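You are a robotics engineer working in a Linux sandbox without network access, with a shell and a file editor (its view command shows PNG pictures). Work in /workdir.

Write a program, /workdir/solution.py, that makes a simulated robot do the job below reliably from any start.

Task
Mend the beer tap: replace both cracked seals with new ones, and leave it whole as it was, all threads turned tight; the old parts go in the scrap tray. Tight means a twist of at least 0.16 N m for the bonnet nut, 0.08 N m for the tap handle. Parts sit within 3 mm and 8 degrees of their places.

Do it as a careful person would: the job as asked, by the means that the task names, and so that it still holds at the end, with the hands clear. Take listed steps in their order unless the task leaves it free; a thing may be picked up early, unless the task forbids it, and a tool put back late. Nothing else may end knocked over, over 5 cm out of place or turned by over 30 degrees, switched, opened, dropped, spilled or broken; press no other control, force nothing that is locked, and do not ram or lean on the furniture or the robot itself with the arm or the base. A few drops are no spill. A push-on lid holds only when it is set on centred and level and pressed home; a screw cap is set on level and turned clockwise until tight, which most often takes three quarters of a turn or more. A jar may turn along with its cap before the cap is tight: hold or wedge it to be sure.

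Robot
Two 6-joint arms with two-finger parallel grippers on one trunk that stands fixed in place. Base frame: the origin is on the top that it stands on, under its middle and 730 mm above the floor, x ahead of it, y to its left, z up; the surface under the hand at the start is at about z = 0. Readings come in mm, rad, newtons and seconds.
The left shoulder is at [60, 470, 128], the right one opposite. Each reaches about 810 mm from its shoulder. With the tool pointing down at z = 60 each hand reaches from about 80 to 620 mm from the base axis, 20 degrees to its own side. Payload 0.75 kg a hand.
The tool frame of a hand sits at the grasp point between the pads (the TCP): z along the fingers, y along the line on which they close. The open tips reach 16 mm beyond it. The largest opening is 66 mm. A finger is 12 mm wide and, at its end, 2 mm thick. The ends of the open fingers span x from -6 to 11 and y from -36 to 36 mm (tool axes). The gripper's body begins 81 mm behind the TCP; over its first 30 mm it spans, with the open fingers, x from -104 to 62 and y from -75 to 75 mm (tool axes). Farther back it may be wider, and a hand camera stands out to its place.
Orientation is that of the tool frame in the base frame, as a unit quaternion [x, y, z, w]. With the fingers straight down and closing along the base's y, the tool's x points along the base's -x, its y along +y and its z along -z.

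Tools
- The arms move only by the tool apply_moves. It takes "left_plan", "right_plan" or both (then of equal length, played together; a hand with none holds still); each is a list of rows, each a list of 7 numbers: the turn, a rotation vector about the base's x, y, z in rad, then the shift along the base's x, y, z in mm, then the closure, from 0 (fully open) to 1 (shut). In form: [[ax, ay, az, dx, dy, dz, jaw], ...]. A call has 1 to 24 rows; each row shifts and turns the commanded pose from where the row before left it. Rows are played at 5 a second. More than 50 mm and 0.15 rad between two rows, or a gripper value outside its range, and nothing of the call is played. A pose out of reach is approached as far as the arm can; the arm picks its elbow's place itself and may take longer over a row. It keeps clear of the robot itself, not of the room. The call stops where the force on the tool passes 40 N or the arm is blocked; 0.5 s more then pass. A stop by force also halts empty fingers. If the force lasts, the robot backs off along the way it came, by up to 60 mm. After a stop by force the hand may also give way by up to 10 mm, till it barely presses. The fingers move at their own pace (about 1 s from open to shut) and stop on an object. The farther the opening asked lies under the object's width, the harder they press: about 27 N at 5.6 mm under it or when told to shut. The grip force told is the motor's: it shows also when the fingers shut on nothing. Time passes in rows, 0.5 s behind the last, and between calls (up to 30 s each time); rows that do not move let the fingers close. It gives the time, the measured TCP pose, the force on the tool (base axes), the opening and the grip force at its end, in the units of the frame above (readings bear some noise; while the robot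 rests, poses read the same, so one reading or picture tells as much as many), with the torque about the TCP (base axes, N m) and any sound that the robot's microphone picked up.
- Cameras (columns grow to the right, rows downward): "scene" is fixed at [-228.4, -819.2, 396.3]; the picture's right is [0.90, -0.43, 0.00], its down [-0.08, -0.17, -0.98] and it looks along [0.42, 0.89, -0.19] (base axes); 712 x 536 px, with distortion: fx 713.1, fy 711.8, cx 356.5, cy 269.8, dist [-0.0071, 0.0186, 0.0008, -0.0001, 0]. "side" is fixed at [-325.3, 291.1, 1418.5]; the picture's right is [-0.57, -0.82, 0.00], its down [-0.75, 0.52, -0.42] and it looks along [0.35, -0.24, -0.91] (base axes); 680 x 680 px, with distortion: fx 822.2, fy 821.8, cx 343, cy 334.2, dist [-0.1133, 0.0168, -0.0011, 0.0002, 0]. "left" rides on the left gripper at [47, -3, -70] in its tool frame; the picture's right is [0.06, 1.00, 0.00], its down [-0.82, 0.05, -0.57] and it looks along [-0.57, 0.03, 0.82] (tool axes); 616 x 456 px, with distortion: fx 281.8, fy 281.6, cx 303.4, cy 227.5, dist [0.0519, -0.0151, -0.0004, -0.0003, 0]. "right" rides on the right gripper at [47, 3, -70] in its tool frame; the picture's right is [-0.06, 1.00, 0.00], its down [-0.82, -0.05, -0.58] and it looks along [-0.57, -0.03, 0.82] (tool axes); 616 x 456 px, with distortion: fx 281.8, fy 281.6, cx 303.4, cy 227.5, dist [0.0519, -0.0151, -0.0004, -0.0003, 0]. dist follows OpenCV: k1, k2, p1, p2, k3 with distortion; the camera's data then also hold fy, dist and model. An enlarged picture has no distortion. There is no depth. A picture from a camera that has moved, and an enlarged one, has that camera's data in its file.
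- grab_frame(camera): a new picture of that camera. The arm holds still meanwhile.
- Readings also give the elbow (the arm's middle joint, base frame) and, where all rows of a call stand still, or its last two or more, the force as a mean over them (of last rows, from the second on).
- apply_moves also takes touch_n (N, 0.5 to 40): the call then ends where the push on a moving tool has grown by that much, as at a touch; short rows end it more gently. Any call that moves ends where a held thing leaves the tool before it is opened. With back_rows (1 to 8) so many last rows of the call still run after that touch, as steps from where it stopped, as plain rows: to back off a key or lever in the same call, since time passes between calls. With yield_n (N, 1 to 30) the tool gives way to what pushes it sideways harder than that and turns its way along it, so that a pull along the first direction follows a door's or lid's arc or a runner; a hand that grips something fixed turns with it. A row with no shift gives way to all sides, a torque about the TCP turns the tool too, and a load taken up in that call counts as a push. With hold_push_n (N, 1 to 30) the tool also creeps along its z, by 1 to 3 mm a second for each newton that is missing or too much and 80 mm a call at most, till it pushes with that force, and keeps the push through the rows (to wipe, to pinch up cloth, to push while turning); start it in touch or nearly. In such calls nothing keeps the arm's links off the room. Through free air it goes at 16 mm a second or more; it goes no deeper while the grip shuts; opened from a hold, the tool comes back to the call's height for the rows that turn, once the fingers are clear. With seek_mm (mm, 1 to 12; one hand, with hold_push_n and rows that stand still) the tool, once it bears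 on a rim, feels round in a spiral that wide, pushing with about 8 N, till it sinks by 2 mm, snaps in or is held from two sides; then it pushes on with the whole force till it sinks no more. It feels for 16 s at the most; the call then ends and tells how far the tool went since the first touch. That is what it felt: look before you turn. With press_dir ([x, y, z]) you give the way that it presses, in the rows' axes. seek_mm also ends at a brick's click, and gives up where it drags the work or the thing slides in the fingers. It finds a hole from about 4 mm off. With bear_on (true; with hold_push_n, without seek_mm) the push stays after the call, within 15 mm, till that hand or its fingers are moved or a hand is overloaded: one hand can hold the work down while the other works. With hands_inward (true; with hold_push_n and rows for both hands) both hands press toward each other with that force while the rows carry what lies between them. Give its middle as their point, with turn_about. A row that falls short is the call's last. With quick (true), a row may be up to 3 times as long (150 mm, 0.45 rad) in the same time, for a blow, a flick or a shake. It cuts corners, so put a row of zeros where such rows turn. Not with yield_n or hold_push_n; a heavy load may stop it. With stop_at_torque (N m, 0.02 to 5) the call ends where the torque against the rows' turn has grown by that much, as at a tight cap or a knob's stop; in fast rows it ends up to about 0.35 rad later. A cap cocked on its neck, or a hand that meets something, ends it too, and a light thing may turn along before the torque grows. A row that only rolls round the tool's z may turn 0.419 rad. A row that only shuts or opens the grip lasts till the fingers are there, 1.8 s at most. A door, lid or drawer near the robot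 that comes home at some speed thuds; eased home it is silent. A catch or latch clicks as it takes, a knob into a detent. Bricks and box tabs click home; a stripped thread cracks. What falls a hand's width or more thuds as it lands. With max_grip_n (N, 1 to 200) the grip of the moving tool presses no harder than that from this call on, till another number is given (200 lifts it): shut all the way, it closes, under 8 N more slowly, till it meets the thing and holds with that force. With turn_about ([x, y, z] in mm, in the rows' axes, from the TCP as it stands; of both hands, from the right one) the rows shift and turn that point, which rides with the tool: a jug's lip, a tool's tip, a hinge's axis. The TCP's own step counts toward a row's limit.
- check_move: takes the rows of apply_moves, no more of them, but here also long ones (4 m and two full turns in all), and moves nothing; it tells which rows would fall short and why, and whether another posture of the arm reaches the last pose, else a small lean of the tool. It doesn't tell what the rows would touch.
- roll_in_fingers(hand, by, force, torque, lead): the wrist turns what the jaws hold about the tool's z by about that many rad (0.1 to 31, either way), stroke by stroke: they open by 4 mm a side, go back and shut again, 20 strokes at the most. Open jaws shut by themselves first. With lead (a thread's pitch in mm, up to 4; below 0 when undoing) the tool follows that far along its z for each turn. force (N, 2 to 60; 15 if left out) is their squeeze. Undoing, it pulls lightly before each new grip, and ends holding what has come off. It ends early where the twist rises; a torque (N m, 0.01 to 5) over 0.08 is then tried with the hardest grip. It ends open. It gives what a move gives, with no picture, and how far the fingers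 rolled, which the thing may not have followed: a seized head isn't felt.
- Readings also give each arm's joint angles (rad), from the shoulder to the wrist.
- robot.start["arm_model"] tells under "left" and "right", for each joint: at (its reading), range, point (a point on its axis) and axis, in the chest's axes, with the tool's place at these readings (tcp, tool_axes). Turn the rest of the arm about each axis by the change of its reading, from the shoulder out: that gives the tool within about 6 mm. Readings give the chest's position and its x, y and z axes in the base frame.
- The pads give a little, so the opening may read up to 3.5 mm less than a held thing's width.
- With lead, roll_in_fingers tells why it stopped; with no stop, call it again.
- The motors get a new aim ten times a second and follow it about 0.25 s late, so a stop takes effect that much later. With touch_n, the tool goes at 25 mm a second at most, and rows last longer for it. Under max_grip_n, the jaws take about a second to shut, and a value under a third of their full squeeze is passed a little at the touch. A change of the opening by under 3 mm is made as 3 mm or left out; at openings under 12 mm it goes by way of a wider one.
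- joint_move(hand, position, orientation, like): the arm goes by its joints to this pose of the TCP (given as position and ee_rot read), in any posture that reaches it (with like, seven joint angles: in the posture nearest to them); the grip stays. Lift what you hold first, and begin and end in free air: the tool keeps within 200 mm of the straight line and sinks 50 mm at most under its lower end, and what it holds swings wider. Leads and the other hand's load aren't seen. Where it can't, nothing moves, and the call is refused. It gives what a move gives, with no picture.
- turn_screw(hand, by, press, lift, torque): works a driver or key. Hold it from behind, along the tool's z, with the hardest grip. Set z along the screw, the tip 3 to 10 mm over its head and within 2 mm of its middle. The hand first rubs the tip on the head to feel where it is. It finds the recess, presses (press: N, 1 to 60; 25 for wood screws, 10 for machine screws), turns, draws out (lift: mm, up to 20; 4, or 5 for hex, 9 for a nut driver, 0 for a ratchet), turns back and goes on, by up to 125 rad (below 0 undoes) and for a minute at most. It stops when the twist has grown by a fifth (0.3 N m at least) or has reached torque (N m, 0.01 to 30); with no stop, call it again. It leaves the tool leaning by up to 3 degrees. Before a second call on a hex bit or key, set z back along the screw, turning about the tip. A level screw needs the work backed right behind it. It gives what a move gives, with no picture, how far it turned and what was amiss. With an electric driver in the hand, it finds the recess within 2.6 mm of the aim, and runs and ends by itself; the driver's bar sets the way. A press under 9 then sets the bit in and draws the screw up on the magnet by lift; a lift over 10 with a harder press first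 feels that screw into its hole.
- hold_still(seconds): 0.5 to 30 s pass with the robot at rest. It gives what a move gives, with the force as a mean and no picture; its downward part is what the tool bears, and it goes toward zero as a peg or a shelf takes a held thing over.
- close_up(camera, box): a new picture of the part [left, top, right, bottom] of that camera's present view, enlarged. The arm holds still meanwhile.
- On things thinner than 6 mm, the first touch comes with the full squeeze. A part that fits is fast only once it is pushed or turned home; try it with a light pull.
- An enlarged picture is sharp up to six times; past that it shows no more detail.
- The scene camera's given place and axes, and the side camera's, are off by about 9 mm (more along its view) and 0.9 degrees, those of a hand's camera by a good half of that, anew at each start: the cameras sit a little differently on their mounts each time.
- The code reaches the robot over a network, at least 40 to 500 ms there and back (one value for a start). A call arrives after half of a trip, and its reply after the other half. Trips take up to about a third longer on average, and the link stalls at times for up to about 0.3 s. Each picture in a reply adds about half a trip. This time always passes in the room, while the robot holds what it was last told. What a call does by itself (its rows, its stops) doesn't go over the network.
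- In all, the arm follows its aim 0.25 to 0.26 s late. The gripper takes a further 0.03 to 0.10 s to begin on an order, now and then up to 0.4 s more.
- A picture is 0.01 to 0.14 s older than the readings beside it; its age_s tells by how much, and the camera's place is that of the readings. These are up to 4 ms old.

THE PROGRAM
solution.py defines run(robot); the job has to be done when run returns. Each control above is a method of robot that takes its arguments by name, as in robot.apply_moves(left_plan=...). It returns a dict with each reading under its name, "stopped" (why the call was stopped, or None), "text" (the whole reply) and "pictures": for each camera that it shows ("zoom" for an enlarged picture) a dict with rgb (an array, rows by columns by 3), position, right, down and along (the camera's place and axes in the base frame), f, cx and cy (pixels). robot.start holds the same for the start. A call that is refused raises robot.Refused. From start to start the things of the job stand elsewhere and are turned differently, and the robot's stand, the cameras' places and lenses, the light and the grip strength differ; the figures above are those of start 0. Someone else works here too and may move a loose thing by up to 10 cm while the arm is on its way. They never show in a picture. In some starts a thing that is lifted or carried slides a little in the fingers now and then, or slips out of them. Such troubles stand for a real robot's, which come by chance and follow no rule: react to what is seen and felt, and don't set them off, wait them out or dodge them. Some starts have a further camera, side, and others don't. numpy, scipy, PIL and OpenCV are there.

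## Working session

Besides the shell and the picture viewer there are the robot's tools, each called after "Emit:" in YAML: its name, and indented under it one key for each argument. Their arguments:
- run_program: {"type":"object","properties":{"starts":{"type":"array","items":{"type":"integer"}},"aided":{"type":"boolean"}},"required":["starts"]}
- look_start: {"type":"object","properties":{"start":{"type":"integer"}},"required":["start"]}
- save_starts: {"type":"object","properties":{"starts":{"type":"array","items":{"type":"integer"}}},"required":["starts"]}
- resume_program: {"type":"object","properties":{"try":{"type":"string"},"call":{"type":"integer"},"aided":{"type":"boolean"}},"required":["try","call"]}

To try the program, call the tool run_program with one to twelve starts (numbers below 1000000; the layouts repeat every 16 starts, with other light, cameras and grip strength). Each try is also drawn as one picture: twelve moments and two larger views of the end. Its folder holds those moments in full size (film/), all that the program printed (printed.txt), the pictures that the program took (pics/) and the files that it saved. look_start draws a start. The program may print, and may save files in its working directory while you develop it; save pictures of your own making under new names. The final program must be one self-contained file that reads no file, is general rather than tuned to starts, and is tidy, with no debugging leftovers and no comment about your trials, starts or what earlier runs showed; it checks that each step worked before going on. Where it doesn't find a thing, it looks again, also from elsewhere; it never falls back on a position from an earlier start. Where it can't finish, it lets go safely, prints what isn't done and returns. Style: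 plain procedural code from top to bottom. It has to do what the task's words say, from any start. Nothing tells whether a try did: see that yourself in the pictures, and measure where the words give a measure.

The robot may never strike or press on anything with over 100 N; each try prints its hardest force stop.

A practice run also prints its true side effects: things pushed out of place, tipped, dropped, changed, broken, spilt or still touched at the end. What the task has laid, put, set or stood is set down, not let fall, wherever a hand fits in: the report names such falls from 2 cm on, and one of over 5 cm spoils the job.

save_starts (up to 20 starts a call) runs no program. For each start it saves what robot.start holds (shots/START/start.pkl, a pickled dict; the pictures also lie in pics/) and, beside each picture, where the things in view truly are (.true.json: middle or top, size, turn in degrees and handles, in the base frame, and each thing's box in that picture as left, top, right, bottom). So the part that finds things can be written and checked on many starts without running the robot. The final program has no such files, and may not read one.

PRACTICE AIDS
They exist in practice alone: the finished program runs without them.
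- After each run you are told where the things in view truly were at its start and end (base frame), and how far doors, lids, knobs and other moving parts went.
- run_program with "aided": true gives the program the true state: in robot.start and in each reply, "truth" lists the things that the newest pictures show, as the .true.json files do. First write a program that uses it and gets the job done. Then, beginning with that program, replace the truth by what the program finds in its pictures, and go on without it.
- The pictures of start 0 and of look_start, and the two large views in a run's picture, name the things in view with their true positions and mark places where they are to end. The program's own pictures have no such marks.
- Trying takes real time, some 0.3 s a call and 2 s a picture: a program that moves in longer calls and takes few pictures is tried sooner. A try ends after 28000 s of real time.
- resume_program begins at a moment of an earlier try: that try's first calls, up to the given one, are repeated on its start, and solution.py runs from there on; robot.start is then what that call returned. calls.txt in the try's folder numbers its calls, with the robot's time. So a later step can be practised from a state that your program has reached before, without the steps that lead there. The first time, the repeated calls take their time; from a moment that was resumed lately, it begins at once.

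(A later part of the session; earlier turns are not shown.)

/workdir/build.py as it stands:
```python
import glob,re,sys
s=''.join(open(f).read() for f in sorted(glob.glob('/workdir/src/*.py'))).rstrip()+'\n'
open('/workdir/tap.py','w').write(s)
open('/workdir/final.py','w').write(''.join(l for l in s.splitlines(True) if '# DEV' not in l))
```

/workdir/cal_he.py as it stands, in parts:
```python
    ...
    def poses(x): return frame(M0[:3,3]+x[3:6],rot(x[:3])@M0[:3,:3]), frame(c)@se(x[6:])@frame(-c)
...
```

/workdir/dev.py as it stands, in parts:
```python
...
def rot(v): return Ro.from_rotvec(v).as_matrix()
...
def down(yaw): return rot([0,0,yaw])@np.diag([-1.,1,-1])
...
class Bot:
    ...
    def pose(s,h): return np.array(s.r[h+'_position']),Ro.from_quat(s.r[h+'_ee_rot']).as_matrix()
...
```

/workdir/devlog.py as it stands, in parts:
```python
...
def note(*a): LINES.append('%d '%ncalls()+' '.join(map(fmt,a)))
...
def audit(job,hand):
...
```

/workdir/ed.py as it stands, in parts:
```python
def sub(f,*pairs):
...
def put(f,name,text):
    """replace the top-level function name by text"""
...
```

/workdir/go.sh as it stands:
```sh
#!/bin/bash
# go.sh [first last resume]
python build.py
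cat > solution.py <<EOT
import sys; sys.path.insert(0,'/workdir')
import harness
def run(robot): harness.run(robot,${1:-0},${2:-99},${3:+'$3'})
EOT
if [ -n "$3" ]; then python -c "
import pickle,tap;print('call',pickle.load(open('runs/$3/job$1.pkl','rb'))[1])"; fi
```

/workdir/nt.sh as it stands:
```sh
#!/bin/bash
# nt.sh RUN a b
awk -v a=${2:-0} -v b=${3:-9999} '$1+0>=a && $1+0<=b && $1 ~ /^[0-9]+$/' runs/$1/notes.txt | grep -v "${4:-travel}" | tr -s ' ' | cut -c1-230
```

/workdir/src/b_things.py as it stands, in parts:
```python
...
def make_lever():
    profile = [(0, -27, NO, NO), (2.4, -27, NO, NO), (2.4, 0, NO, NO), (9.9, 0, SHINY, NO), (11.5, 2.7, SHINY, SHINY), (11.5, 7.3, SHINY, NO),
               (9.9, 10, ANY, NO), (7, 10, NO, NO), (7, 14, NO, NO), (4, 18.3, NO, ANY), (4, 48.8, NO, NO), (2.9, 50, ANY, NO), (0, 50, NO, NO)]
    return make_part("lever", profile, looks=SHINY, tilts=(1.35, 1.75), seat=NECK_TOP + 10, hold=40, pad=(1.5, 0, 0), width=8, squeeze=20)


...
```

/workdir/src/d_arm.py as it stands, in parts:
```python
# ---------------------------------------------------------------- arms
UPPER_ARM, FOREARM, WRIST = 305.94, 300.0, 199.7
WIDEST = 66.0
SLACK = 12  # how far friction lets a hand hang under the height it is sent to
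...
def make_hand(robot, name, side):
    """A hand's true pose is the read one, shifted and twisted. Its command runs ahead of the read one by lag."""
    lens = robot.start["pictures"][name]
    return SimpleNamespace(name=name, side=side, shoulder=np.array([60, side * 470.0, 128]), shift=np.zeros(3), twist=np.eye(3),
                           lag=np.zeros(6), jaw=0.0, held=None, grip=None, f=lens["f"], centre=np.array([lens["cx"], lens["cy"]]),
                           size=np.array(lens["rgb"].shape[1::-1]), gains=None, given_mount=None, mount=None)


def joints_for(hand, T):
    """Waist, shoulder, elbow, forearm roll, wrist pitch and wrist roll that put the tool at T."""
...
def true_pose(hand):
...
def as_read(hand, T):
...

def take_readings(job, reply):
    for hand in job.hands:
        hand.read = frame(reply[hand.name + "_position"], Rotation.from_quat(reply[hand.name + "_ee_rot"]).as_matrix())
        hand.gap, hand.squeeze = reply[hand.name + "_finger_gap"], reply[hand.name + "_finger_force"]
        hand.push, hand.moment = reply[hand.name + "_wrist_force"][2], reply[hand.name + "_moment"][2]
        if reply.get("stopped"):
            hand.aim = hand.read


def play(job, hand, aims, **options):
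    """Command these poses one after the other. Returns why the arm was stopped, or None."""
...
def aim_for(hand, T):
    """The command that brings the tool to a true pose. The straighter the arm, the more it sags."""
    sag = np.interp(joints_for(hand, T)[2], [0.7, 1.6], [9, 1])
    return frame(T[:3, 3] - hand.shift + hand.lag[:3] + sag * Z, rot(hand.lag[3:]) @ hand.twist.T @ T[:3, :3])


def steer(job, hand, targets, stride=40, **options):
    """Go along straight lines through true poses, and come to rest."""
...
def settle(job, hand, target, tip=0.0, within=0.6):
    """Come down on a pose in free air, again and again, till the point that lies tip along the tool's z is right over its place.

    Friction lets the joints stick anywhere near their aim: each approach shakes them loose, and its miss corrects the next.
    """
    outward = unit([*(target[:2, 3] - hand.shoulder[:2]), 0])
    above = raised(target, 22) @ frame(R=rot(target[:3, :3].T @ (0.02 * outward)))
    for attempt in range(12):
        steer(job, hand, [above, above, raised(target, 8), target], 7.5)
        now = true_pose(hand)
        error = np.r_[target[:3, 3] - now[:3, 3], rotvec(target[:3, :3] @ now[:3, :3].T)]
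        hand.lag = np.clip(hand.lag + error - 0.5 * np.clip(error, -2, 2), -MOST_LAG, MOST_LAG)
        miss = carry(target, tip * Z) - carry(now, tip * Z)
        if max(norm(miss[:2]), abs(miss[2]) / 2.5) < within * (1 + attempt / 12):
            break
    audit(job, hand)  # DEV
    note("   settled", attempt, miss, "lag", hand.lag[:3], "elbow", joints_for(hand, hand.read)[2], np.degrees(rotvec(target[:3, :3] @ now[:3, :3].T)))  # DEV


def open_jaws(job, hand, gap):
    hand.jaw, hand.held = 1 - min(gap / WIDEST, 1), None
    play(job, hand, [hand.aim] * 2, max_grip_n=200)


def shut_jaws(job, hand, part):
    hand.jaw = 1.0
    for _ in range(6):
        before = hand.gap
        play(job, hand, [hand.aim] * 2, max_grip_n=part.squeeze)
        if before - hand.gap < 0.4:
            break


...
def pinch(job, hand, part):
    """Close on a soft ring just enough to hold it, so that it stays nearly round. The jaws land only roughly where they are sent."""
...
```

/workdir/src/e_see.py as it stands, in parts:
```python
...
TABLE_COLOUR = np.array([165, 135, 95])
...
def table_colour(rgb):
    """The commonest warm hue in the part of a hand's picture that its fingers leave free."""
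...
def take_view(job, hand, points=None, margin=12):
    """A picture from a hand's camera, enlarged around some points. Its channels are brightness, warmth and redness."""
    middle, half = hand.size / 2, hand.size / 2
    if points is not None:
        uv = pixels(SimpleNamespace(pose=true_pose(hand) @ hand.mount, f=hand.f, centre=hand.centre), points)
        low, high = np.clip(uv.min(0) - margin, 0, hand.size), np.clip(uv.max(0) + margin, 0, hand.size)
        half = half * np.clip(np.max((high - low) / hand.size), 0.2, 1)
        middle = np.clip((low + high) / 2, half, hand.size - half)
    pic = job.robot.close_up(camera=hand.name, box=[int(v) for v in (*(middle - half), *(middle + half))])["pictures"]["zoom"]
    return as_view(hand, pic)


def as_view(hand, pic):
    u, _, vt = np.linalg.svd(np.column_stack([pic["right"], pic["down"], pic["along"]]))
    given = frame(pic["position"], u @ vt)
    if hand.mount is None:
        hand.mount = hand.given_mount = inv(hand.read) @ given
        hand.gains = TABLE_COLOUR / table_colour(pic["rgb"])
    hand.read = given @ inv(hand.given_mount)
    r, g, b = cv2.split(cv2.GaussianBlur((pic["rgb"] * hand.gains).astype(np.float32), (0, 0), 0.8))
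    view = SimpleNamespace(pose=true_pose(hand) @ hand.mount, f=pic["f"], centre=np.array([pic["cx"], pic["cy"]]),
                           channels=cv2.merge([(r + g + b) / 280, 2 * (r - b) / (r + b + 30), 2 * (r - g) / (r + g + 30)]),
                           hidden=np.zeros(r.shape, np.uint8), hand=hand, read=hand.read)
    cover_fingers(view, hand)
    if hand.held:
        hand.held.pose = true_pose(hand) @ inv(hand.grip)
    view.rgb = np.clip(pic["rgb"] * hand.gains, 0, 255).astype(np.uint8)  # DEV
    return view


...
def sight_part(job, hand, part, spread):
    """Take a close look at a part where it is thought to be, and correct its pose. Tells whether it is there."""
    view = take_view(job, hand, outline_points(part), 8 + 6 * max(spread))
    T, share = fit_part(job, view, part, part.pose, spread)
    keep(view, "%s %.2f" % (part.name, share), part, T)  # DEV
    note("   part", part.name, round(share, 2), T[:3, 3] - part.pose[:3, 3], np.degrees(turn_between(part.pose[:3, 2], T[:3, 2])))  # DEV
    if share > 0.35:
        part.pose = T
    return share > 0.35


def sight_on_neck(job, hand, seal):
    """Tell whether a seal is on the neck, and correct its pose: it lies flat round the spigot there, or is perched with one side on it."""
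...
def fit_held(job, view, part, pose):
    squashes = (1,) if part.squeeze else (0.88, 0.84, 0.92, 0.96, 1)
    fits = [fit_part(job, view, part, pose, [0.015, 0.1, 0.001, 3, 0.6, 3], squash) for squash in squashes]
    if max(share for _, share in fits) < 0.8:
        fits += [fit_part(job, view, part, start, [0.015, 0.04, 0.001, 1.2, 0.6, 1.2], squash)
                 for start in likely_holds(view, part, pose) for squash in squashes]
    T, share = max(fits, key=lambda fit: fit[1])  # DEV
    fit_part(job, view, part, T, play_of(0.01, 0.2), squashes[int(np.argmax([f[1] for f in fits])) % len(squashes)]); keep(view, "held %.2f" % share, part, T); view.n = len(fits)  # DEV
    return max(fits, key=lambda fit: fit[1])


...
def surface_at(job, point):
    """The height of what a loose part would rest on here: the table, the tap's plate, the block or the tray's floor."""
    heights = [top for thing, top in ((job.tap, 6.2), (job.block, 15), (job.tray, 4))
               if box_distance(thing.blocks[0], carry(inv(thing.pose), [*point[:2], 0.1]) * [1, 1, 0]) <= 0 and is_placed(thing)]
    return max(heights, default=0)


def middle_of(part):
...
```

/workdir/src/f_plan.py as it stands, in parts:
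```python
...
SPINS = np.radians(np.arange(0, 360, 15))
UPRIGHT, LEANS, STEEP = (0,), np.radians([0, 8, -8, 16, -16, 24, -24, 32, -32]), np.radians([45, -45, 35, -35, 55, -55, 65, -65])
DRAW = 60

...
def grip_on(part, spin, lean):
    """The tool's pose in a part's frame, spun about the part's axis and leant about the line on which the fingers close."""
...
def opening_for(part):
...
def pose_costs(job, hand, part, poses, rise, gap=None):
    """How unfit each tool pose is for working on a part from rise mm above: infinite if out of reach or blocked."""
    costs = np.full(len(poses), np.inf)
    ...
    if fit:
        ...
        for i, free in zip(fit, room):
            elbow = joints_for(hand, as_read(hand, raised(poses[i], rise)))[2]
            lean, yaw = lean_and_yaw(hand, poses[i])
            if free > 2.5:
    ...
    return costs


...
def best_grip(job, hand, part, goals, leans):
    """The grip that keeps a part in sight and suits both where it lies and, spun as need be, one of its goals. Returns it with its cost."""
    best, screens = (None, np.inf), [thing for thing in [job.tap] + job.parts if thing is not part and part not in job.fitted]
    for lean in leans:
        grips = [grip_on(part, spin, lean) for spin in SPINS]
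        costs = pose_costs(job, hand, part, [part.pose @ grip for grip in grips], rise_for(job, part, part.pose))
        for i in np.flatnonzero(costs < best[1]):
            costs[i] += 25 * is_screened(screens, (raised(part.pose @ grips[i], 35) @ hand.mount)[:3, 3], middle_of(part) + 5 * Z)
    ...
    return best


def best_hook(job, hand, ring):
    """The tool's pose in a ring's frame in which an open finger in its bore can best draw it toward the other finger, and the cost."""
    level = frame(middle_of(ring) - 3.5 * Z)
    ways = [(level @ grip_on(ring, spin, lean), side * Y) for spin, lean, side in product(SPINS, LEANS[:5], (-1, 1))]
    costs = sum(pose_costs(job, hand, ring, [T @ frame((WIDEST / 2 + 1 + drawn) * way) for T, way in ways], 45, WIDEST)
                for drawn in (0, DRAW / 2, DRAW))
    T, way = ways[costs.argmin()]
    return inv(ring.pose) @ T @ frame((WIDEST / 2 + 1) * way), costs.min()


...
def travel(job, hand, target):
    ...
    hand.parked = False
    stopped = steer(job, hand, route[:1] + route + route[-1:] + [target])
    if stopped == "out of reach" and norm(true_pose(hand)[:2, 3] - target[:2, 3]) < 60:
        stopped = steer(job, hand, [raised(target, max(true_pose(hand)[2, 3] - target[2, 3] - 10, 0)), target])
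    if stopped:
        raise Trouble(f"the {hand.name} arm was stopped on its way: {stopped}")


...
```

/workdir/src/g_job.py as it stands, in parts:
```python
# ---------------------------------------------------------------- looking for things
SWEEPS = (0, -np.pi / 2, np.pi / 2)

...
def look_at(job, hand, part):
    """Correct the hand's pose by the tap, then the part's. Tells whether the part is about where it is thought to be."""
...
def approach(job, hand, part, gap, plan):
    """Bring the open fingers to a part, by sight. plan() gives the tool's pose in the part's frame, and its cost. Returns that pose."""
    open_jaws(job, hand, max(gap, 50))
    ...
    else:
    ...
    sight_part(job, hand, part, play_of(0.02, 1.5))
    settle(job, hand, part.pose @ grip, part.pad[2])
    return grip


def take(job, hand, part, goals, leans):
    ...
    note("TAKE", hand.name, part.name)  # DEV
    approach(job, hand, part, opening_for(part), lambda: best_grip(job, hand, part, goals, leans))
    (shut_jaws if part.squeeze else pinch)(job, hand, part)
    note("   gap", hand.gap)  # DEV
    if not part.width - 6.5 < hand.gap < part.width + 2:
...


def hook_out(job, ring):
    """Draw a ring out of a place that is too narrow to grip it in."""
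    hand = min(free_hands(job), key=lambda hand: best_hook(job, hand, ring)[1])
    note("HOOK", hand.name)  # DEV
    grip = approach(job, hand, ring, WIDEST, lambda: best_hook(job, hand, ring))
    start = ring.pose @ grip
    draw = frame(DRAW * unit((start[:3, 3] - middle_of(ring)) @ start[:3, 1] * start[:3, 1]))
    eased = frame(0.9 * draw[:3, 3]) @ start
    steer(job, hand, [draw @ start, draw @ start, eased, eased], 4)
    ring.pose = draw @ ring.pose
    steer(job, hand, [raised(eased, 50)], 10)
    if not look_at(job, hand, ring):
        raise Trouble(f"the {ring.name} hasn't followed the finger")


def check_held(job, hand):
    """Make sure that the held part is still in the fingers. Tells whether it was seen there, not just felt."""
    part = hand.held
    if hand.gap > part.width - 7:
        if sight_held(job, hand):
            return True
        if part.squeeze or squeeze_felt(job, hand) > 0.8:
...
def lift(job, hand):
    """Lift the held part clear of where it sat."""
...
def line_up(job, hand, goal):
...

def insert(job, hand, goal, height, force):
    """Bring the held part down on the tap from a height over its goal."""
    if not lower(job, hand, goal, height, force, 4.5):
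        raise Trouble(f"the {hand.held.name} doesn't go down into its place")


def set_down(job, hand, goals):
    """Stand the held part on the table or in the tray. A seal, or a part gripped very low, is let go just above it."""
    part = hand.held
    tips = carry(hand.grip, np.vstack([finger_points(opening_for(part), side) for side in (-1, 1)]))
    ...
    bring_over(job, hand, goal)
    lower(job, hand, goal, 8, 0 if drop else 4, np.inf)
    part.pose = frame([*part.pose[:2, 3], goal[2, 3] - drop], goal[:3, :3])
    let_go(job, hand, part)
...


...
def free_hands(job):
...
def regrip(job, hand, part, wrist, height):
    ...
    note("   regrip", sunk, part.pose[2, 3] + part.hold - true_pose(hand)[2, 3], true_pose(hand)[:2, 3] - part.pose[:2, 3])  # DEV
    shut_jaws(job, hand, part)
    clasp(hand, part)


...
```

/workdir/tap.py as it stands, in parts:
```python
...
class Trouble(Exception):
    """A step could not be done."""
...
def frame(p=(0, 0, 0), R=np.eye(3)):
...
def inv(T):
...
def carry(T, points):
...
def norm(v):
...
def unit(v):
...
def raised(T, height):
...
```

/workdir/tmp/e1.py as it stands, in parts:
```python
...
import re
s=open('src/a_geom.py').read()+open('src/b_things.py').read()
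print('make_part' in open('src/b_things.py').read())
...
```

View /workdir/tmp/m.png

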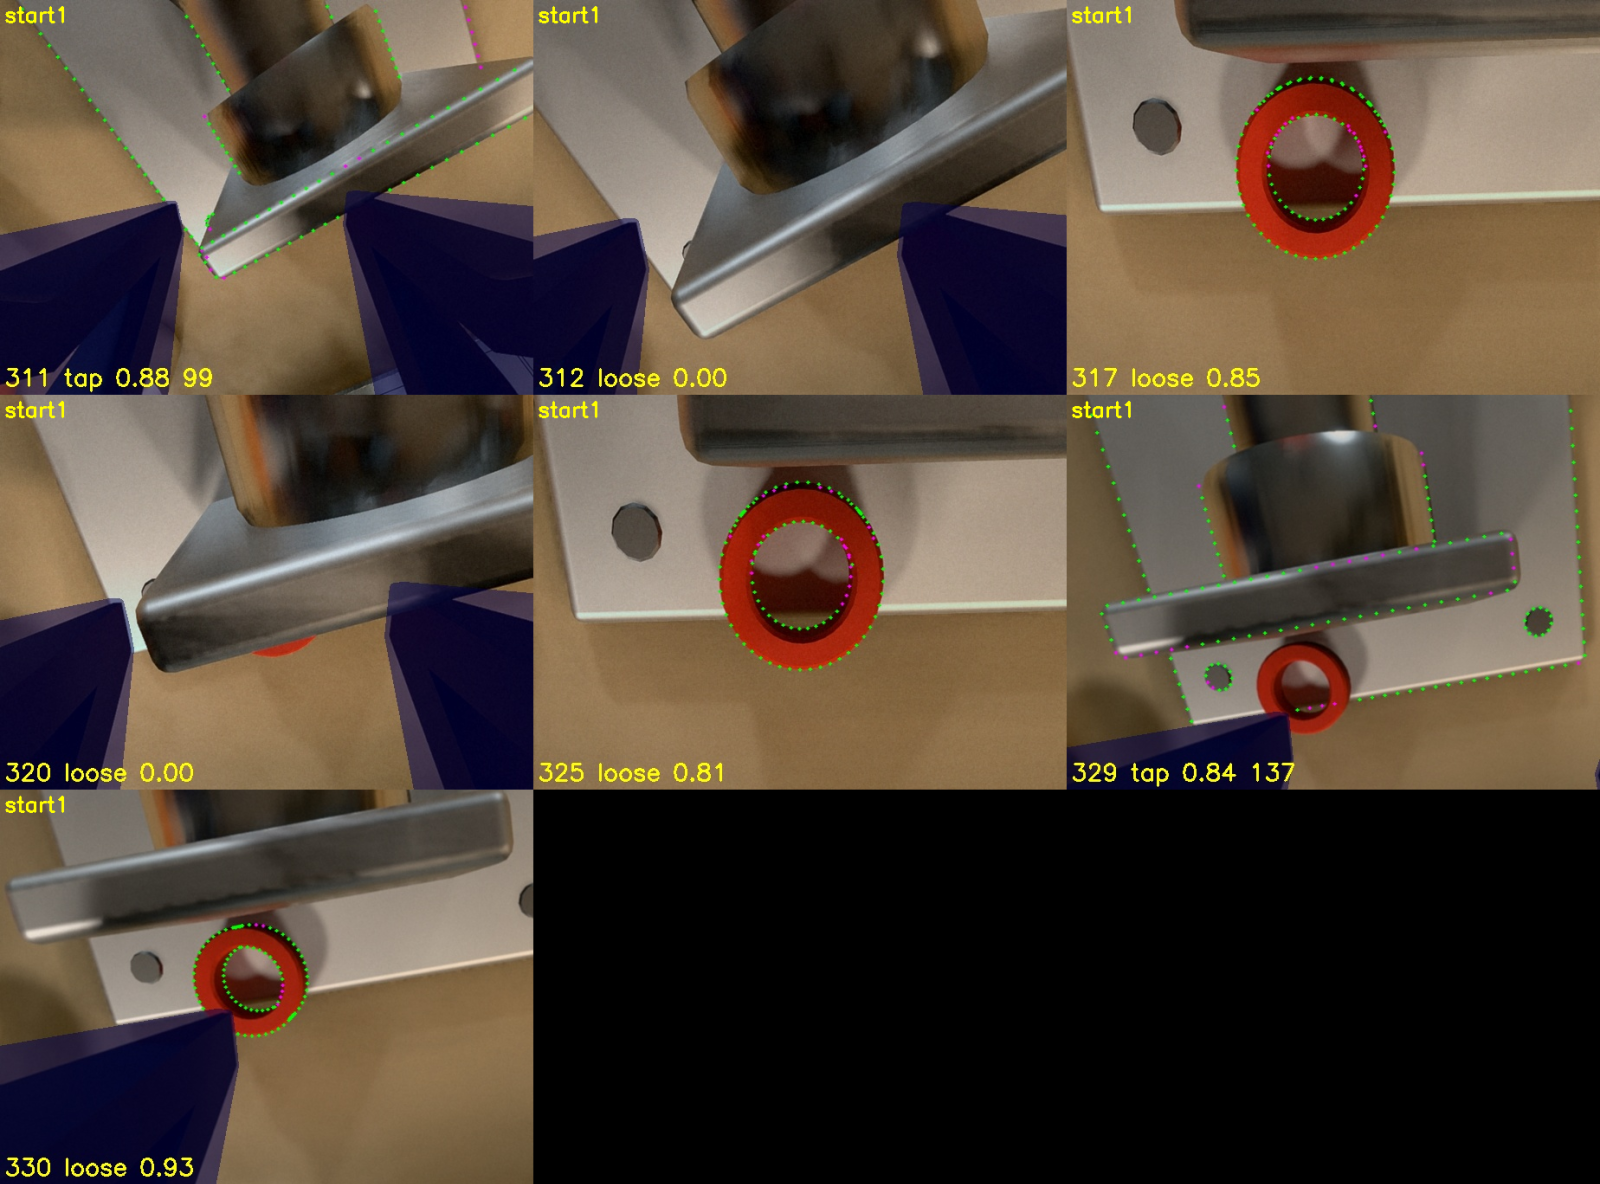

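```bash
cd /workdir; cp -r src src_ctx6; cat ed.py; cat > tmp/e70.py <<'E'
import sys; sys.path.insert(0,'/workdir')
from ed import *
# readings
sub('src/e_see.py','''    middle, half = hand.size / 2, hand.size / 2
''','''    take_readings(job, job.robot.hold_still(seconds=0.5))
    middle, half = hand.size / 2, hand.size / 2
''','''    u, _, vt = np.linalg.svd(np.column_stack([pic["right"], pic["down"], pic["along"]]))
    given = frame(pic["position"], u @ vt)
    if hand.mount is None:
        hand.mount = hand.given_mount = inv(hand.read) @ given
        hand.gains = TABLE_COLOUR / table_colour(pic["rgb"])
    hand.read = given @ inv(hand.given_mount)
''','''    if hand.mount is None:
        u, _, vt = np.linalg.svd(np.column_stack([pic["right"], pic["down"], pic["along"]]))
        hand.mount = inv(hand.read) @ frame(pic["position"], u @ vt)
        hand.gains = TABLE_COLOUR / table_colour(pic["rgb"])
''','''    if hand.held:
        hand.held.pose = true_pose(hand) @ inv(hand.grip)
    view.rgb''','''    view.rgb''',
'''    if share > 0.35:
        part.pose = T
    return share > 0.35


def sight_on_neck''','''    if share < (0.35 if part in job.old + job.new else 0.55):
        return False
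    part.pose = T
    return True


def sight_on_neck''',
'[0.015, 0.1, 0.001, 3, 0.6, 3]','[0.015, 0.05, 0.001, 3, 0.6, 3]',
'((job.tap, 6.2), (job.block, 15)','((job.tap, 8), (job.block, 15)')
sub('src/d_arm.py','gains=None, given_mount=None, mount=None','gains=None, mount=None',
'''        if reply.get("stopped"):
            hand.aim = hand.read
''','''        if reply.get("stopped"):
            hand.aim = hand.read
        if hand.held:
            hand.held.pose = true_pose(hand) @ inv(hand.grip)
''','''        take_readings(job, reply)
        if hand.held:
            hand.held.pose = true_pose(hand) @ inv(hand.grip)
''','''        take_readings(job, reply)
''',
'''    """The command that brings the tool to a true pose. The straighter the arm, the more it sags."""
    sag = np.interp(joints_for(hand, T)[2], [0.7, 1.6], [9, 1])
    return frame(T[:3, 3] - hand.shift + hand.lag[:3] + sag * Z, rot(hand.lag[3:]) @ hand.twist.T @ T[:3, :3])
''','''    """The command that brings the tool to a true pose, or as near as the arm stretches. The straighter the arm, the more it sags."""
    sag = np.interp(joints_for(hand, T)[2], [0.7, 1.6], [9, 1])
    aim = frame(T[:3, 3] - hand.shift + hand.lag[:3] + sag * Z, rot(hand.lag[3:]) @ hand.twist.T @ T[:3, :3])
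    arm = aim[:3, 3] - WRIST * aim[:3, 2] - hand.shoulder
    return frame(-max(norm(arm) - LONGEST, 0) * unit(arm)) @ aim
''','UPPER_ARM, FOREARM, WRIST = 305.94, 300.0, 199.7','UPPER_ARM, FOREARM, WRIST, LONGEST = 305.94, 300.0, 199.7, 599.0',
'''    audit(job, hand)  # DEV
''','''    audit(job, hand)  # DEV
''')
sub('src/d_arm.py','''            break
    audit(job, hand)  # DEV
''','''            break
    audit(job, hand)  # DEV
''')
s=open('src/d_arm.py').read()
i=s.index('\n\n\ndef open_jaws')
s=s[:i]+'''
    if max(norm(miss[:2]), abs(miss[2]) / 2.5) > 2 * within + 2:
        raise Trouble(f"the {hand.name} hand doesn't get where it is sent")'''+s[i:]
open('src/d_arm.py','w').write(s)
sub('src/f_plan.py','as_read(hand, raised(poses[i], rise)))[2]','as_read(hand, raised(poses[i], rise + 2 * SLACK)))[2]',
'''    """The grip that keeps a part in sight and suits both where it lies and, spun as need be, one of its goals. Returns it with its cost."""
''','''    """The grip that keeps a part in sight and suits both where it lies and, spun as need be, one of its goals. Returns it with its cost.

    The lever is best gripped in line with its blade, which has the least room that way: it can't swivel across the pads.
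    """
''','''        for i in np.flatnonzero(costs < best[1]):''','''        costs += 6 * np.abs(np.cos(SPINS)) * (part is job.lever)
        for i in np.flatnonzero(costs < best[1]):''',
'''    stopped = steer(job, hand, route[:1] + route + route[-1:] + [target])
    if stopped == "out of reach" and norm(true_pose(hand)[:2, 3] - target[:2, 3]) < 60:
        stopped = steer(job, hand, [raised(target, max(true_pose(hand)[2, 3] - target[2, 3] - 10, 0)), target])
''','''    stopped = steer(job, hand, route[:1] + route + route[-1:] + [target])
''','DRAW = 60','DRAW = 45')
put('src/f_plan.py','best_hook','''def best_hook(job, hand, ring):
    """The tool's pose in a ring's frame in which an open finger in its bore can best draw it toward the other finger, and the cost."""
    level = frame(middle_of(ring) - 2.5 * Z)
    ways = [(level @ grip_on(ring, spin, lean), side * Y) for spin, lean, side in product(SPINS, LEANS[:7], (-1, 1))]
    costs = sum(pose_costs(job, hand, ring, [T @ frame((WIDEST / 2 + 1 + drawn) * way) for T, way in ways], 45, gap) / 2
                for drawn, gap in ((0, WIDEST), (DRAW, 15)))
    T, way = ways[costs.argmin()]
    return inv(ring.pose) @ T @ frame((WIDEST / 2 + 1) * way), costs.min()
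''')
sub('src/b_things.py','pad=(1.5, 0, 0), width=8, squeeze=20','pad=(1.5, 0, 0), width=8, squeeze=30')
sub('src/g_job.py','SWEEPS = (0, -np.pi / 2, np.pi / 2)','SWEEPS = (0, -1.3, 1.3)',
'''    """Bring the open fingers to a part, by sight. plan() gives the tool's pose in the part's frame, and its cost. Returns that pose."""''',
'''    """Bring the open fingers just over a part, by sight. plan() gives the tool's pose in the part's frame, and its cost. Returns where that is."""''',
'''    settle(job, hand, part.pose @ grip, part.pad[2])
    return grip
''','''    return part.pose @ grip
''','''    approach(job, hand, part, opening_for(part), lambda: best_grip(job, hand, part, goals, leans))
''','''    settle(job, hand, approach(job, hand, part, opening_for(part), lambda: best_grip(job, hand, part, goals, leans)), part.pad[2])
''','''    lower(job, hand, goal, 8, 0 if drop else 4, np.inf)
''','''    lower(job, hand, goal @ hand.grip, foot_in(hand), 8, 0 if drop else 4, np.inf)
''')
put('src/g_job.py','hook_out','''def hook_out(job, ring):
    """Get a ring out of a place that is too narrow to grip it in: draw it with a finger in its bore, and carry it on by its wall."""
    hand = min(free_hands(job), key=lambda hand: best_hook(job, hand, ring)[1])
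    note("HOOK", hand.name)  # DEV
    start = approach(job, hand, ring, WIDEST, lambda: best_hook(job, hand, ring))
    away = unit((start[:3, 3] - middle_of(ring)) @ start[:3, 1] * start[:3, 1])
    lower(job, hand, start, ring.pad[2], 10, 0, np.inf)
    shut_jaws(job, hand, 8)
    end = frame(DRAW * away) @ start
    ring.pose = frame((DRAW + WIDEST / 2 - 10) * away) @ ring.pose
    sunk = max(ring.pose[2, 3] - surface_at(job, middle_of(ring)), 0)
    note("   wall", hand.gap, sunk)  # DEV
    steer(job, hand, [raised(start, 25), raised(start, 25), raised(end, 25)], 10)
    lower(job, hand, raised(end, 3 - sunk), ring.pad[2], 10, 0, np.inf)
    ring.pose = raised(ring.pose, -sunk)
    open_jaws(job, hand, 15)
    steer(job, hand, [raised(end, 50)], 10)
    open_jaws(job, hand, WIDEST)
    if not look_at(job, hand, ring):
        raise Trouble(f"the {ring.name} hasn't followed the finger")
''')
put('src/g_job.py','lower','''def foot_in(hand):
    """How far along the tool's z the lowest end of the held part lies."""
    return carry(inv(hand.grip), hand.held.bounds[0][0, 2] * Z)[2]


def lower(job, hand, target, tip, height, force, slack):
    """Line the tool up at a height over a pose, and lower it till it bears with force or, without one, is there.

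    Where it catches more than slack above that pose, it is moved round in a small circle or two. Tells whether it got down.
    """
    settle(job, hand, raised(target, height), tip, 0.5 if height > 8 else 1.5)
    free, catches = hand.push, []
    while height > -18:
        above, load = true_pose(hand)[2, 3] - target[2, 3], hand.push - free
        note("   down", height, carry(true_pose(hand), tip * Z) - carry(target, tip * Z), load)  # DEV
        if above < slack and (load > (force or 4) or not force and above < 0.7):
            return True
        if above < slack or load < 3:
            height -= 3 if above > 5 else 1.5
            steer(job, hand, [raised(target, height)], 4)
            continue
        catches.append(above)
        radius = 1 + sum(abs(catch - above) < 2 for catch in catches)
        if radius > 3:
            break
        steer(job, hand, [frame([radius * np.cos(a), radius * np.sin(a), height]) @ target for a in np.arange(14) * 0.5] + [raised(target, height)])
    return False
''')
put('src/g_job.py','insert','''def insert(job, hand, goal, height, force):
    """Bring the held part down on the tap from a height over its goal. If it catches, it is lifted and tried a little to one side."""
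    for aside in ((0, 0), (0.7, 0), (-0.7, 0), (0, 1), (0, -1), (1.4, 0), (-1.4, 0)):
        if lower(job, hand, frame(job.tap.pose[:3, :2] @ aside) @ goal @ hand.grip, foot_in(hand), height, force, 4.5):
            return
        lift(job, hand)
        line_up(job, hand, goal)
    raise Trouble(f"the {hand.held.name} doesn't go down into its place")
''')
sub('src/d_arm.py','def shut_jaws(job, hand, part):','def shut_jaws(job, hand, force):','max_grip_n=part.squeeze','max_grip_n=force')
sub('src/g_job.py','''    (shut_jaws if part.squeeze else pinch)(job, hand, part)
''','''    if part.squeeze:
        shut_jaws(job, hand, part.squeeze)
    else:
        pinch(job, hand, part)
''','''    shut_jaws(job, hand, part)
    clasp''','''    shut_jaws(job, hand, part.squeeze)
    clasp''')
E
python tmp/e70.py && python build.py && python undef.py; cat dev.py | grep -n "class Rec" -A28
```

```text
def sub(f,*pairs):
    f='/workdir/src/'+f; s=open(f).read()
    for a,b in zip(pairs[::2],pairs[1::2]):
        assert a in s,a
        s=s.replace(a,b)
    open(f,'w').write(s)
def put(f,name,text):
    """replace the top-level function name by text"""
    import re
    f='/workdir/src/'+f; s=open(f).read(); i=s.index('def '+name+'('); m=re.search(r'\n\n\n(?=\S)|\n*\Z',s[i:])
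    open(f,'w').write(s[:i]+text.strip('\n')+s[i+m.start():] if text else s[:i]+s[i+m.end():])
8:class Rec:
9-    """wraps robot, logs all calls into log.pkl"""
10-    def __init__(s,robot):
11-        s.robot=robot; s.start=robot.start; s.Refused=robot.Refused; s.log=[('start',{},robot.start)]
12-    def __getattr__(s,name):
13-        f=getattr(s.robot,name)
14-        def g(**k):
15-            r=f(**k); s.log.append((name,k,r)); return r
16-        return g
17-    def save(s):
18-        import cv2
19-        out=[]
20-        for n,k,r in s.log:
21-            r=dict(r); r['pictures']={c:{**p,'rgb':cv2.imencode('.png',p['rgb'])[1]} for c,p in r.get('pictures',{}).items()}
22-            out.append((n,k,r))
23-        pickle.dump(out,open('log.pkl','wb'))
24-def load(d):
25-    import cv2
26-    L=pickle.load(open(d+'/log.pkl','rb'))
27-    for n,k,r in L:
28-        for c,p in r.get('pictures',{}).items(): p['rgb']=cv2.imdecode(p['rgb'],1)
29-    return L
30-class Bot:
31-    def __init__(s,robot):
32-        s.robot=robot; s.r=robot.start; s.jaw={'left':0.,'right':0.}; s.v=True
33-    def pose(s,h): return np.array(s.r[h+'_position']),Ro.from_quat(s.r[h+'_ee_rot']).as_matrix()
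34-    def show(s,h,tag=''):
35-        r=s.r
36-        if s.v: print(tag,r['t'],r[h+'_position'],np.degrees(vec(s.pose(h)[1]@down(0).T)),'F',r[h+'_wrist_force'],r[h+'_moment'],'gap',r[h+'_finger_gap'],r[h+'_finger_force'],r['stopped'],r.get('sound',''))Traceback (most recent call last):
  File "/workdir/tmp/e70.py", line 4, in <module>
    sub('src/e_see.py','''    middle, half = hand.size / 2, hand.size / 2
    ~~~^^^^^^^^^^^^^^^^^^^^^^^^^^^^^^^^^^^^^^^^^^^^^^^^^^^^^^^^^^^^^^^^^^
    ''','''    take_readings(job, job.robot.hold_still(seconds=0.5))
    ^^^^^^^^^^^^^^^^^^^^^^^^^^^^^^^^^^^^^^^^^^^^^^^^^^^^^^^^^^^^^^^^
    ...<26 lines>...
    '[0.015, 0.1, 0.001, 3, 0.6, 3]','[0.015, 0.05, 0.001, 3, 0.6, 3]',
    ^^^^^^^^^^^^^^^^^^^^^^^^^^^^^^^^^^^^^^^^^^^^^^^^^^^^^^^^^^^^^^^^^^^
    '((job.tap, 6.2), (job.block, 15)','((job.tap, 8), (job.block, 15)')
    ^^^^^^^^^^^^^^^^^^^^^^^^^^^^^^^^^^^^^^^^^^^^^^^^^^^^^^^^^^^^^^^^^^^^
  File "/workdir/ed.py", line 2, in sub
    f='/workdir/src/'+f; s=open(f).read()
                           ~~~~^^^
FileNotFoundError: [Errno 2] No such file or directory: '/workdir/src/src/e_see.py'
```

```bash
cd /workdir; sed -i "s/sub('src\//sub('/; s/put('src\//put('/" tmp/e70.py; python tmp/e70.py && python build.py && python undef.py; sed -n '/^def settle/,/^def open_jaws/p' src/d_arm.py | tail -12
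```

```text
unused top set()
        error = np.r_[target[:3, 3] - now[:3, 3], rotvec(target[:3, :3] @ now[:3, :3].T)]
        hand.lag = np.clip(hand.lag + error - 0.5 * np.clip(error, -2, 2), -MOST_LAG, MOST_LAG)
        miss = carry(target, tip * Z) - carry(now, tip * Z)
        if max(norm(miss[:2]), abs(miss[2]) / 2.5) < within * (1 + attempt / 12):
            break
    audit(job, hand)  # DEV
    note("   settled", attempt, miss, "lag", hand.lag[:3], "elbow", joints_for(hand, hand.read)[2], np.degrees(rotvec(target[:3, :3] @ now[:3, :3].T)))  # DEV
    if max(norm(miss[:2]), abs(miss[2]) / 2.5) > 2 * within + 2:
        raise Trouble(f"the {hand.name} hand doesn't get where it is sent")


def open_jaws(job, hand, gap):
```

```bash
cd /workdir; ./go.sh; cat solution.py
```

```text
import sys; sys.path.insert(0,'/workdir')
import harness
def run(robot): harness.run(robot,0,99,)
```

Emit:
run_program:
  starts: [1,2,3,7,11,13]
  aided: true

```text
start 1: the program ran to its end; ended at 1061 s after 593 calls; force stops 0; side effects: none; picture: runs/057_start1/film.png
truly, at the start (base frame, mm): new seal middle [215.0, 105.0, 5.0], turned 67.0 degrees; tap lever middle [125.0, 0.0, 109.0], turned -90.0 degrees; new seal middle [203.0, -21.0, 13.0], turned -179.0 degrees; bonnet nut middle [125.0, 0.0, 103.0], turned -90.0 degrees; tap handle middle [125.0, 0.0, 175.0], turned -90.0 degrees; tap scrap top [190.0, -241.0, 4.0], turned -59.0 degrees; leaflet middle [411.0, 43.0, 133.0], turned -89.0 degrees; scrap tray middle [190.0, -241.0, 13.0], turned -59.0 degrees; spares block middle [201.0, 243.0, 8.0], turned -68.0 degrees
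truly, at the end (base frame, mm): new seal middle [125.0, -1.0, 93.0], turned 156.0 degrees; tap lever middle [124.0, 0.0, 109.0], turned -95.0 degrees; new seal middle [125.0, 0.0, 113.0], turned 101.0 degrees; bonnet nut middle [125.0, 0.0, 103.0], turned 110.0 degrees; tap handle middle [124.0, -1.0, 175.0], turned 63.0 degrees; cracked seal middle [199.0, -262.0, 9.0], turned -129.0 degrees; cracked seal middle [174.0, -221.0, 9.0], turned -105.0 degrees; tap scrap top [190.0, -241.0, 4.0], turned -59.0 degrees; spares block middle [201.0, 243.0, 8.0], turned -68.0 degrees; scrap tray middle [190.0, -241.0, 13.0], turned -59.0 degrees; leaflet middle [411.0, 43.0, 133.0], turned -89.0 degrees
done 593

start 2: the program ran to its end; ended at 1033 s after 671 calls; force stops 0; side effects: none; picture: runs/057_start2/film.png
truly, at the start (base frame, mm): new seal middle [190.0, -140.0, 5.0], turned 76.0 degrees; tap lever middle [175.0, -50.0, 109.0], turned -90.0 degrees; new seal middle [192.0, 269.0, 5.0], turned -61.0 degrees; bonnet nut middle [175.0, -50.0, 103.0], turned -90.0 degrees; tap handle middle [175.0, -50.0, 175.0], turned -90.0 degrees; tap scrap top [149.0, -290.0, 4.0], turned -84.0 degrees; leaflet middle [439.0, -93.0, 133.0], turned -94.0 degrees; scrap tray middle [149.0, -290.0, 13.0], turned -84.0 degrees
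truly, at the end (base frame, mm): new seal middle [175.0, -51.0, 93.0], turned -139.0 degrees; tap lever middle [175.0, -50.0, 109.0], turned -87.0 degrees; new seal middle [175.0, -51.0, 113.0], turned 23.0 degrees; bonnet nut middle [175.0, -50.0, 103.0], turned 127.0 degrees; tap handle middle [175.0, -50.0, 175.0], turned -147.0 degrees; cracked seal middle [153.0, -312.0, 9.0], turned -147.0 degrees; cracked seal middle [150.0, -270.0, 9.0], turned -131.0 degrees; tap scrap top [149.0, -290.0, 4.0], turned -84.0 degrees; scrap tray middle [149.0, -290.0, 13.0], turned -84.0 degrees; spares block middle [193.0, 100.0, 8.0], turned -55.0 degrees; leaflet middle [439.0, -93.0, 133.0], turned -94.0 degrees
done 671
257  lower cracked seal has slipped out of the fingers | 308  lower new seal isn't where it was

start 3: the program ran to its end; ended at 1025 s after 558 calls; force stops 0; side effects: tap washer is still touched; picture: runs/057_start3/film.png
truly, at the start (base frame, mm): new seal middle [317.0, 185.0, 5.0], turned 43.0 degrees; tap lever middle [175.0, 0.0, 109.0], turned -90.0 degrees; new seal middle [81.0, 6.0, 5.0], turned -64.0 degrees; bonnet nut middle [175.0, 0.0, 103.0], turned -90.0 degrees; tap handle middle [175.0, 0.0, 175.0], turned -90.0 degrees; tap scrap top [175.0, -274.0, 4.0], turned -107.0 degrees; leaflet middle [469.0, 99.0, 133.0], turned -90.0 degrees; spares block middle [215.0, 199.0, 8.0], turned -106.0 degrees; scrap tray middle [175.0, -274.0, 13.0], turned -107.0 degrees
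truly, at the end (base frame, mm): new seal middle [175.0, 0.0, 93.0], turned 129.0 degrees; tap lever middle [175.0, 0.0, 110.0], turned -92.0 degrees; new seal middle [127.0, 301.0, 50.0], turned 136.0 degrees; bonnet nut middle [264.0, -118.0, 20.0], turned -122.0 degrees; tap handle middle [176.0, -118.0, 35.0], turned -176.0 degrees; cracked seal middle [169.0, -302.0, 9.0], turned -88.0 degrees; cracked seal middle [186.0, -259.0, 9.0], turned -69.0 degrees; tap scrap top [175.0, -274.0, 4.0], turned -107.0 degrees; spares block middle [215.0, 199.0, 8.0], turned -106.0 degrees; scrap tray middle [175.0, -274.0, 13.0], turned -107.0 degrees; leaflet middle [469.0, 99.0, 133.0], turned -90.0 degrees
558 ['489 == 9 fit the upper new seal'] Trouble("the left hand can't get at the upper new seal") 
295  lower cracked seal has slipped out of the fingers | 324  lower cracked seal has slipped out of the fingers | 353  lower cracked seal has slipped out of the fingers | 520  upper new seal hasn't followed the finger | 530  left hand can't get at the upper new seal | 537  left hand can't get at the upper new seal | 544  left hand can't get at the upper new seal | 551  left hand can't get at the u

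start 7: the program ran to its end; ended at 1140 s after 724 calls; force stops 0; side effects: none; picture: runs/057_start7/film.png
truly, at the start (base frame, mm): new seal middle [97.0, 110.0, 5.0], turned -1.0 degrees; tap lever middle [125.0, 0.0, 109.0], turned -90.0 degrees; new seal middle [259.0, 279.0, 5.0], turned -28.0 degrees; bonnet nut middle [125.0, 0.0, 103.0], turned -90.0 degrees; tap handle middle [125.0, 0.0, 175.0], turned -90.0 degrees; tap scrap top [151.0, -184.0, 4.0], turned -102.0 degrees; leaflet middle [358.0, -17.0, 133.0], turned -84.0 degrees; scrap tray middle [151.0, -184.0, 13.0], turned -102.0 degrees; spares block middle [99.0, 244.0, 8.0], turned -83.0 degrees
truly, at the end (base frame, mm): new seal middle [124.0, 0.0, 93.0], turned 44.0 degrees; tap lever middle [125.0, 0.0, 109.0], turned -96.0 degrees; new seal middle [125.0, 0.0, 113.0], turned -32.0 degrees; bonnet nut middle [125.0, 0.0, 103.0], turned 110.0 degrees; tap handle middle [125.0, -1.0, 175.0], turned 64.0 degrees; cracked seal middle [146.0, -208.0, 9.0], turned -50.0 degrees; cracked seal middle [156.0, -161.0, 9.0], turned -46.0 degrees; tap scrap top [151.0, -184.0, 4.0], turned -102.0 degrees; spares block middle [99.0, 244.0, 8.0], turned -83.0 degrees; scrap tray middle [151.0, -184.0, 13.0], turned -102.0 degrees; leaflet middle [358.0, -17.0, 133.0], turned -84.0 degrees
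done 724
269  lower cracked seal isn't where it was | 297  lower cracked seal has slipped out of the fingers | 329  lower cracked seal has slipped out of the fingers | 346  lower cracked seal isn't where it was

start 11: the program ran to its end; ended at 1112 s after 624 calls; force stops 0; side effects: none; picture: runs/057_start11/film.png
truly, at the start (base frame, mm): new seal middle [213.0, 148.0, 5.0], turned 74.0 degrees; tap lever middle [175.0, 50.0, 109.0], turned -90.0 degrees; new seal middle [285.0, 82.0, 5.0], turned -149.0 degrees; bonnet nut middle [175.0, 50.0, 103.0], turned -90.0 degrees; tap handle middle [175.0, 50.0, 175.0], turned -90.0 degrees; tap scrap top [136.0, -222.0, 4.0], turned -96.0 degrees; leaflet middle [418.0, 44.0, 133.0], turned -90.0 degrees; spares block middle [108.0, 143.0, 8.0], turned -126.0 degrees; scrap tray middle [136.0, -222.0, 13.0], turned -96.0 degrees
truly, at the end (base frame, mm): new seal middle [175.0, 51.0, 113.0], turned 52.0 degrees; tap lever middle [175.0, 50.0, 109.0], turned -88.0 degrees; new seal middle [175.0, 49.0, 93.0], turned -73.0 degrees; bonnet nut middle [175.0, 50.0, 103.0], turned 106.0 degrees; tap handle middle [175.0, 51.0, 175.0], turned 51.0 degrees; cracked seal middle [130.0, -244.0, 9.0], turned -55.0 degrees; cracked seal middle [139.0, -195.0, 9.0], turned -139.0 degrees; tap scrap top [136.0, -222.0, 4.0], turned -96.0 degrees; scrap tray middle [136.0, -222.0, 13.0], turned -96.0 degrees; spares block middle [108.0, 143.0, 8.0], turned -126.0 degrees; leaflet middle [418.0, 44.0, 133.0], turned -90.0 degrees; narrow segment middle [213.0, -743.0, 13.0], turned -98.0 degrees; narrow segment middle [108.0, -747.0, 13.0], turned -79.0 degrees
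done 624

start 13: the program ran to its end; ended at 1132 s after 685 calls; force stops 0; side effects: none; picture: runs/057_start13/film.png
truly, at the start (base frame, mm): new seal middle [186.0, 164.0, 5.0], turned -20.0 degrees; tap lever middle [275.0, 50.0, 109.0], turned -90.0 degrees; new seal middle [345.0, 120.0, 9.0], turned -162.0 degrees; bonnet nut middle [275.0, 50.0, 103.0], turned -90.0 degrees; tap handle middle [275.0, 50.0, 175.0], turned -90.0 degrees; tap scrap top [302.0, -168.0, 4.0], turned -119.0 degrees; spares block middle [333.0, 279.0, 8.0], turned -77.0 degrees; leaflet middle [543.0, 39.0, 133.0], turned -80.0 degrees; narrow segment middle [313.0, -743.0, 13.0], turned -98.0 degrees; narrow segment middle [208.0, -747.0, 13.0], turned -79.0 degrees; scrap tray middle [302.0, -168.0, 13.0], turned -119.0 degrees
truly, at the end (base frame, mm): new seal middle [275.0, 49.0, 93.0], turned -26.0 degrees; tap lever middle [274.0, 50.0, 109.0], turned -90.0 degrees; new seal middle [274.0, 50.0, 113.0], turned 129.0 degrees; bonnet nut middle [275.0, 50.0, 103.0], turned 109.0 degrees; tap handle middle [274.0, 50.0, 175.0], turned 75.0 degrees; cracked seal middle [310.0, -147.0, 9.0], turned -58.0 degrees; cracked seal middle [289.0, -191.0, 9.0], turned 50.0 degrees; tap scrap top [302.0, -168.0, 4.0], turned -119.0 degrees; spares block middle [333.0, 279.0, 8.0], turned -77.0 degrees; scrap tray middle [302.0, -168.0, 13.0], turned -119.0 degrees; narrow segment middle [208.0, -747.0, 13.0], turned -79.0 degrees; narrow segment middle [313.0, -743.0, 13.0], turned -98.0 degrees
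done 685
266  lower cracked seal has slipped out of the fingers | 585  tap handle doesn't catch its thread
```

```bash
cd /workdir; ./nt.sh 057_start3 278 380 "travel\|tap [lr]\|ready\|tray" | cut -c1-150; python lg.py 057_start3 288 296 seal | cut -c1-220
```

```text
278 TAKE right lower cracked seal
279 grip 8.16 [0.0 -0.0 0.0 -1.3]
284 part lower cracked seal 0.67 [0.1 -0.8 0.3] [0.1 0.0 -0.0]
287 settled 0 [-1.0 0.8 -2.9] lag [-0.4 0.6 -1.0] elbow 1.06 [0.3 -0.0 0.1]
291 part lower cracked seal 0.70 [-0.2 -0.2 0.0] [0.0 -0.0 -0.0]
292 settled 0 [-0.0 0.6 -0.7] lag [-0.4 0.9 -1.4] elbow 1.10 [-0.0 0.1 -0.3]
294 gap 19.90
295 STOP right stopped in row 5 (right hand): the held thing left the tool; the commanded pose is now the measured one
295 TROUBLE the lower cracked seal has slipped out of the fingers
297 FIND lower cracked seal
303 part lower cracked seal 0.40 [-1.0 -0.4 0.6] [-0.3 0.2 0.0]
306 TAKE right lower cracked seal
307 grip 8.42 [-0.3 0.2 0.0 -1.3]
312 part lower cracked seal 0.52 [-0.4 -0.0 1.8] [-0.6 -0.2 0.0]
316 settled 1 [-1.3 -1.0 -0.5] lag [-1.5 -0.4 -12.2] elbow 1.05 [-0.6 0.3 0.0]
320 part lower cracked seal 0.56 [-0.6 -0.1 0.2] [0.1 0.1 -0.0]
321 settled 0 [-0.6 0.0 -0.7] lag [-1.8 -0.4 -12.6] elbow 1.07 [-0.2 -0.0 0.1]
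323 gap 19.90
324 STOP right stopped in row 4 (right hand): the held thing left the tool; the commanded pose is now the measured one
324 TROUBLE the lower cracked seal has slipped out of the fingers
326 FIND lower cracked seal
332 part lower cracked seal 0.73 [-0.2 0.1 0.2] [-0.2 -0.1 0.0]
335 TAKE right lower cracked seal
336 grip 8.21 [-0.2 -0.1 0.0 -1.3]
341 part lower cracked seal 0.70 [0.0 0.0 -0.1] [-0.0 -0.0 0.0]
344 settled 0 [1.6 -0.1 -1.0] lag [-1.0 -0.4 -13.1] elbow 1.06 [-0.0 -0.1 -0.1]
348 part lower cracked seal 0.71 [0.3 -0.4 -0.4] [0.0 -0.0 0.0]
350 settled 1 [0.2 -0.3 -0.4] lag [-1.1 -0.3 -13.0] elbow 1.08 [0.0 -0.2 -0.2]
352 gap 19.50
353 STOP right stopped in row 5 (right hand): the held thing left the tool; the commanded pose is now the measured one
353 TROUBLE the lower cracked seal has slipped out of the fingers
355 FIND lower cracked seal
361 part lower cracked seal 0.72 [-0.4 0.1 0.1] [-0.1 -0.0 0.0]
364 TAKE right lower cracked seal
365 grip 8.22 [-0.1 -0.0 0.0 -1.3]
370 part lower cracked seal 0.73 [0.0 0.0 0.2] [0.0 -0.1 0.0]
373 settled 0 [0.2 0.1 -0.3] lag [-0.9 -0.2 -13.2] elbow 1.07 [-0.3 0.1 0.3]
377 part lower cracked seal 0.68 [-0.2 -0.2 -0.4] [0.0 0.0 0.0]
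378 settled 0 [-0.5 0.2 0.5] lag [-1.2 -0.1 -12.9] elbow 1.09 [0.1 0.0 -0.1]
380 gap 22.60
288 hold_ r p[174.8,10.8,120.2] F[0.7,1.3,6.4] M-0.08 g41.0/0.0 q1.37  
289 close r [('new seal',[305.0,60.0,5.0],42.0,0),('new seal',[81.0,6.0,5.0],-64.0,0),('cracked seal',[175.0,-1.0,93.0],-101.0,0)]
290 hold_ r p[174.5,10.5,119.9] F[1.2,1.2,3.9] M0.02 g41.0/0.0 q1.37  
291 close r [('new seal',[305.0,60.0,5.0],42.0,0),('new seal',[81.0,6.0,5.0],-64.0,0),('cracked seal',[175.0,-1.0,93.0],-101.0,0)]
292 apply r 8 d[ -0.8   0.3 -11.8] j0.38 p[173.6,11.0,108.8] F[0.4,2.5,5.4] M-0.01 g41.0/0.1 q1.37  
293 apply r 2 d[0. 0. 0.] j1.00 max_grip_n=12 p[173.7,12.4,107.8] F[-2.2,-9.7,-0.3] M-0.01 g19.9/9.4 q1.37  
294 apply r 2 d[0. 0. 0.] j1.00 max_grip_n=12 p[173.7,12.4,107.8] F[-1.5,-8.2,0.5] M0.04 g19.9/10.4 q1.37  
295 apply r 6 d[ 0.1  1.1 47.4] j1.00 p[172.4,11.7,134.0] F[1.5,7.7,2.1] M0.0 g0.0/5.6 q1.37 stopped in row 5 (right hand): the held thing left the tool; the commanded pose is now the measured one 
296 apply r 2 d[0. 0. 0.] j0.44 max_grip_n=200 p[172.8,11.5,133.9] F[0.6,-1.2,-0.6] M0.02 g37.1/0.1 q1.37  
```

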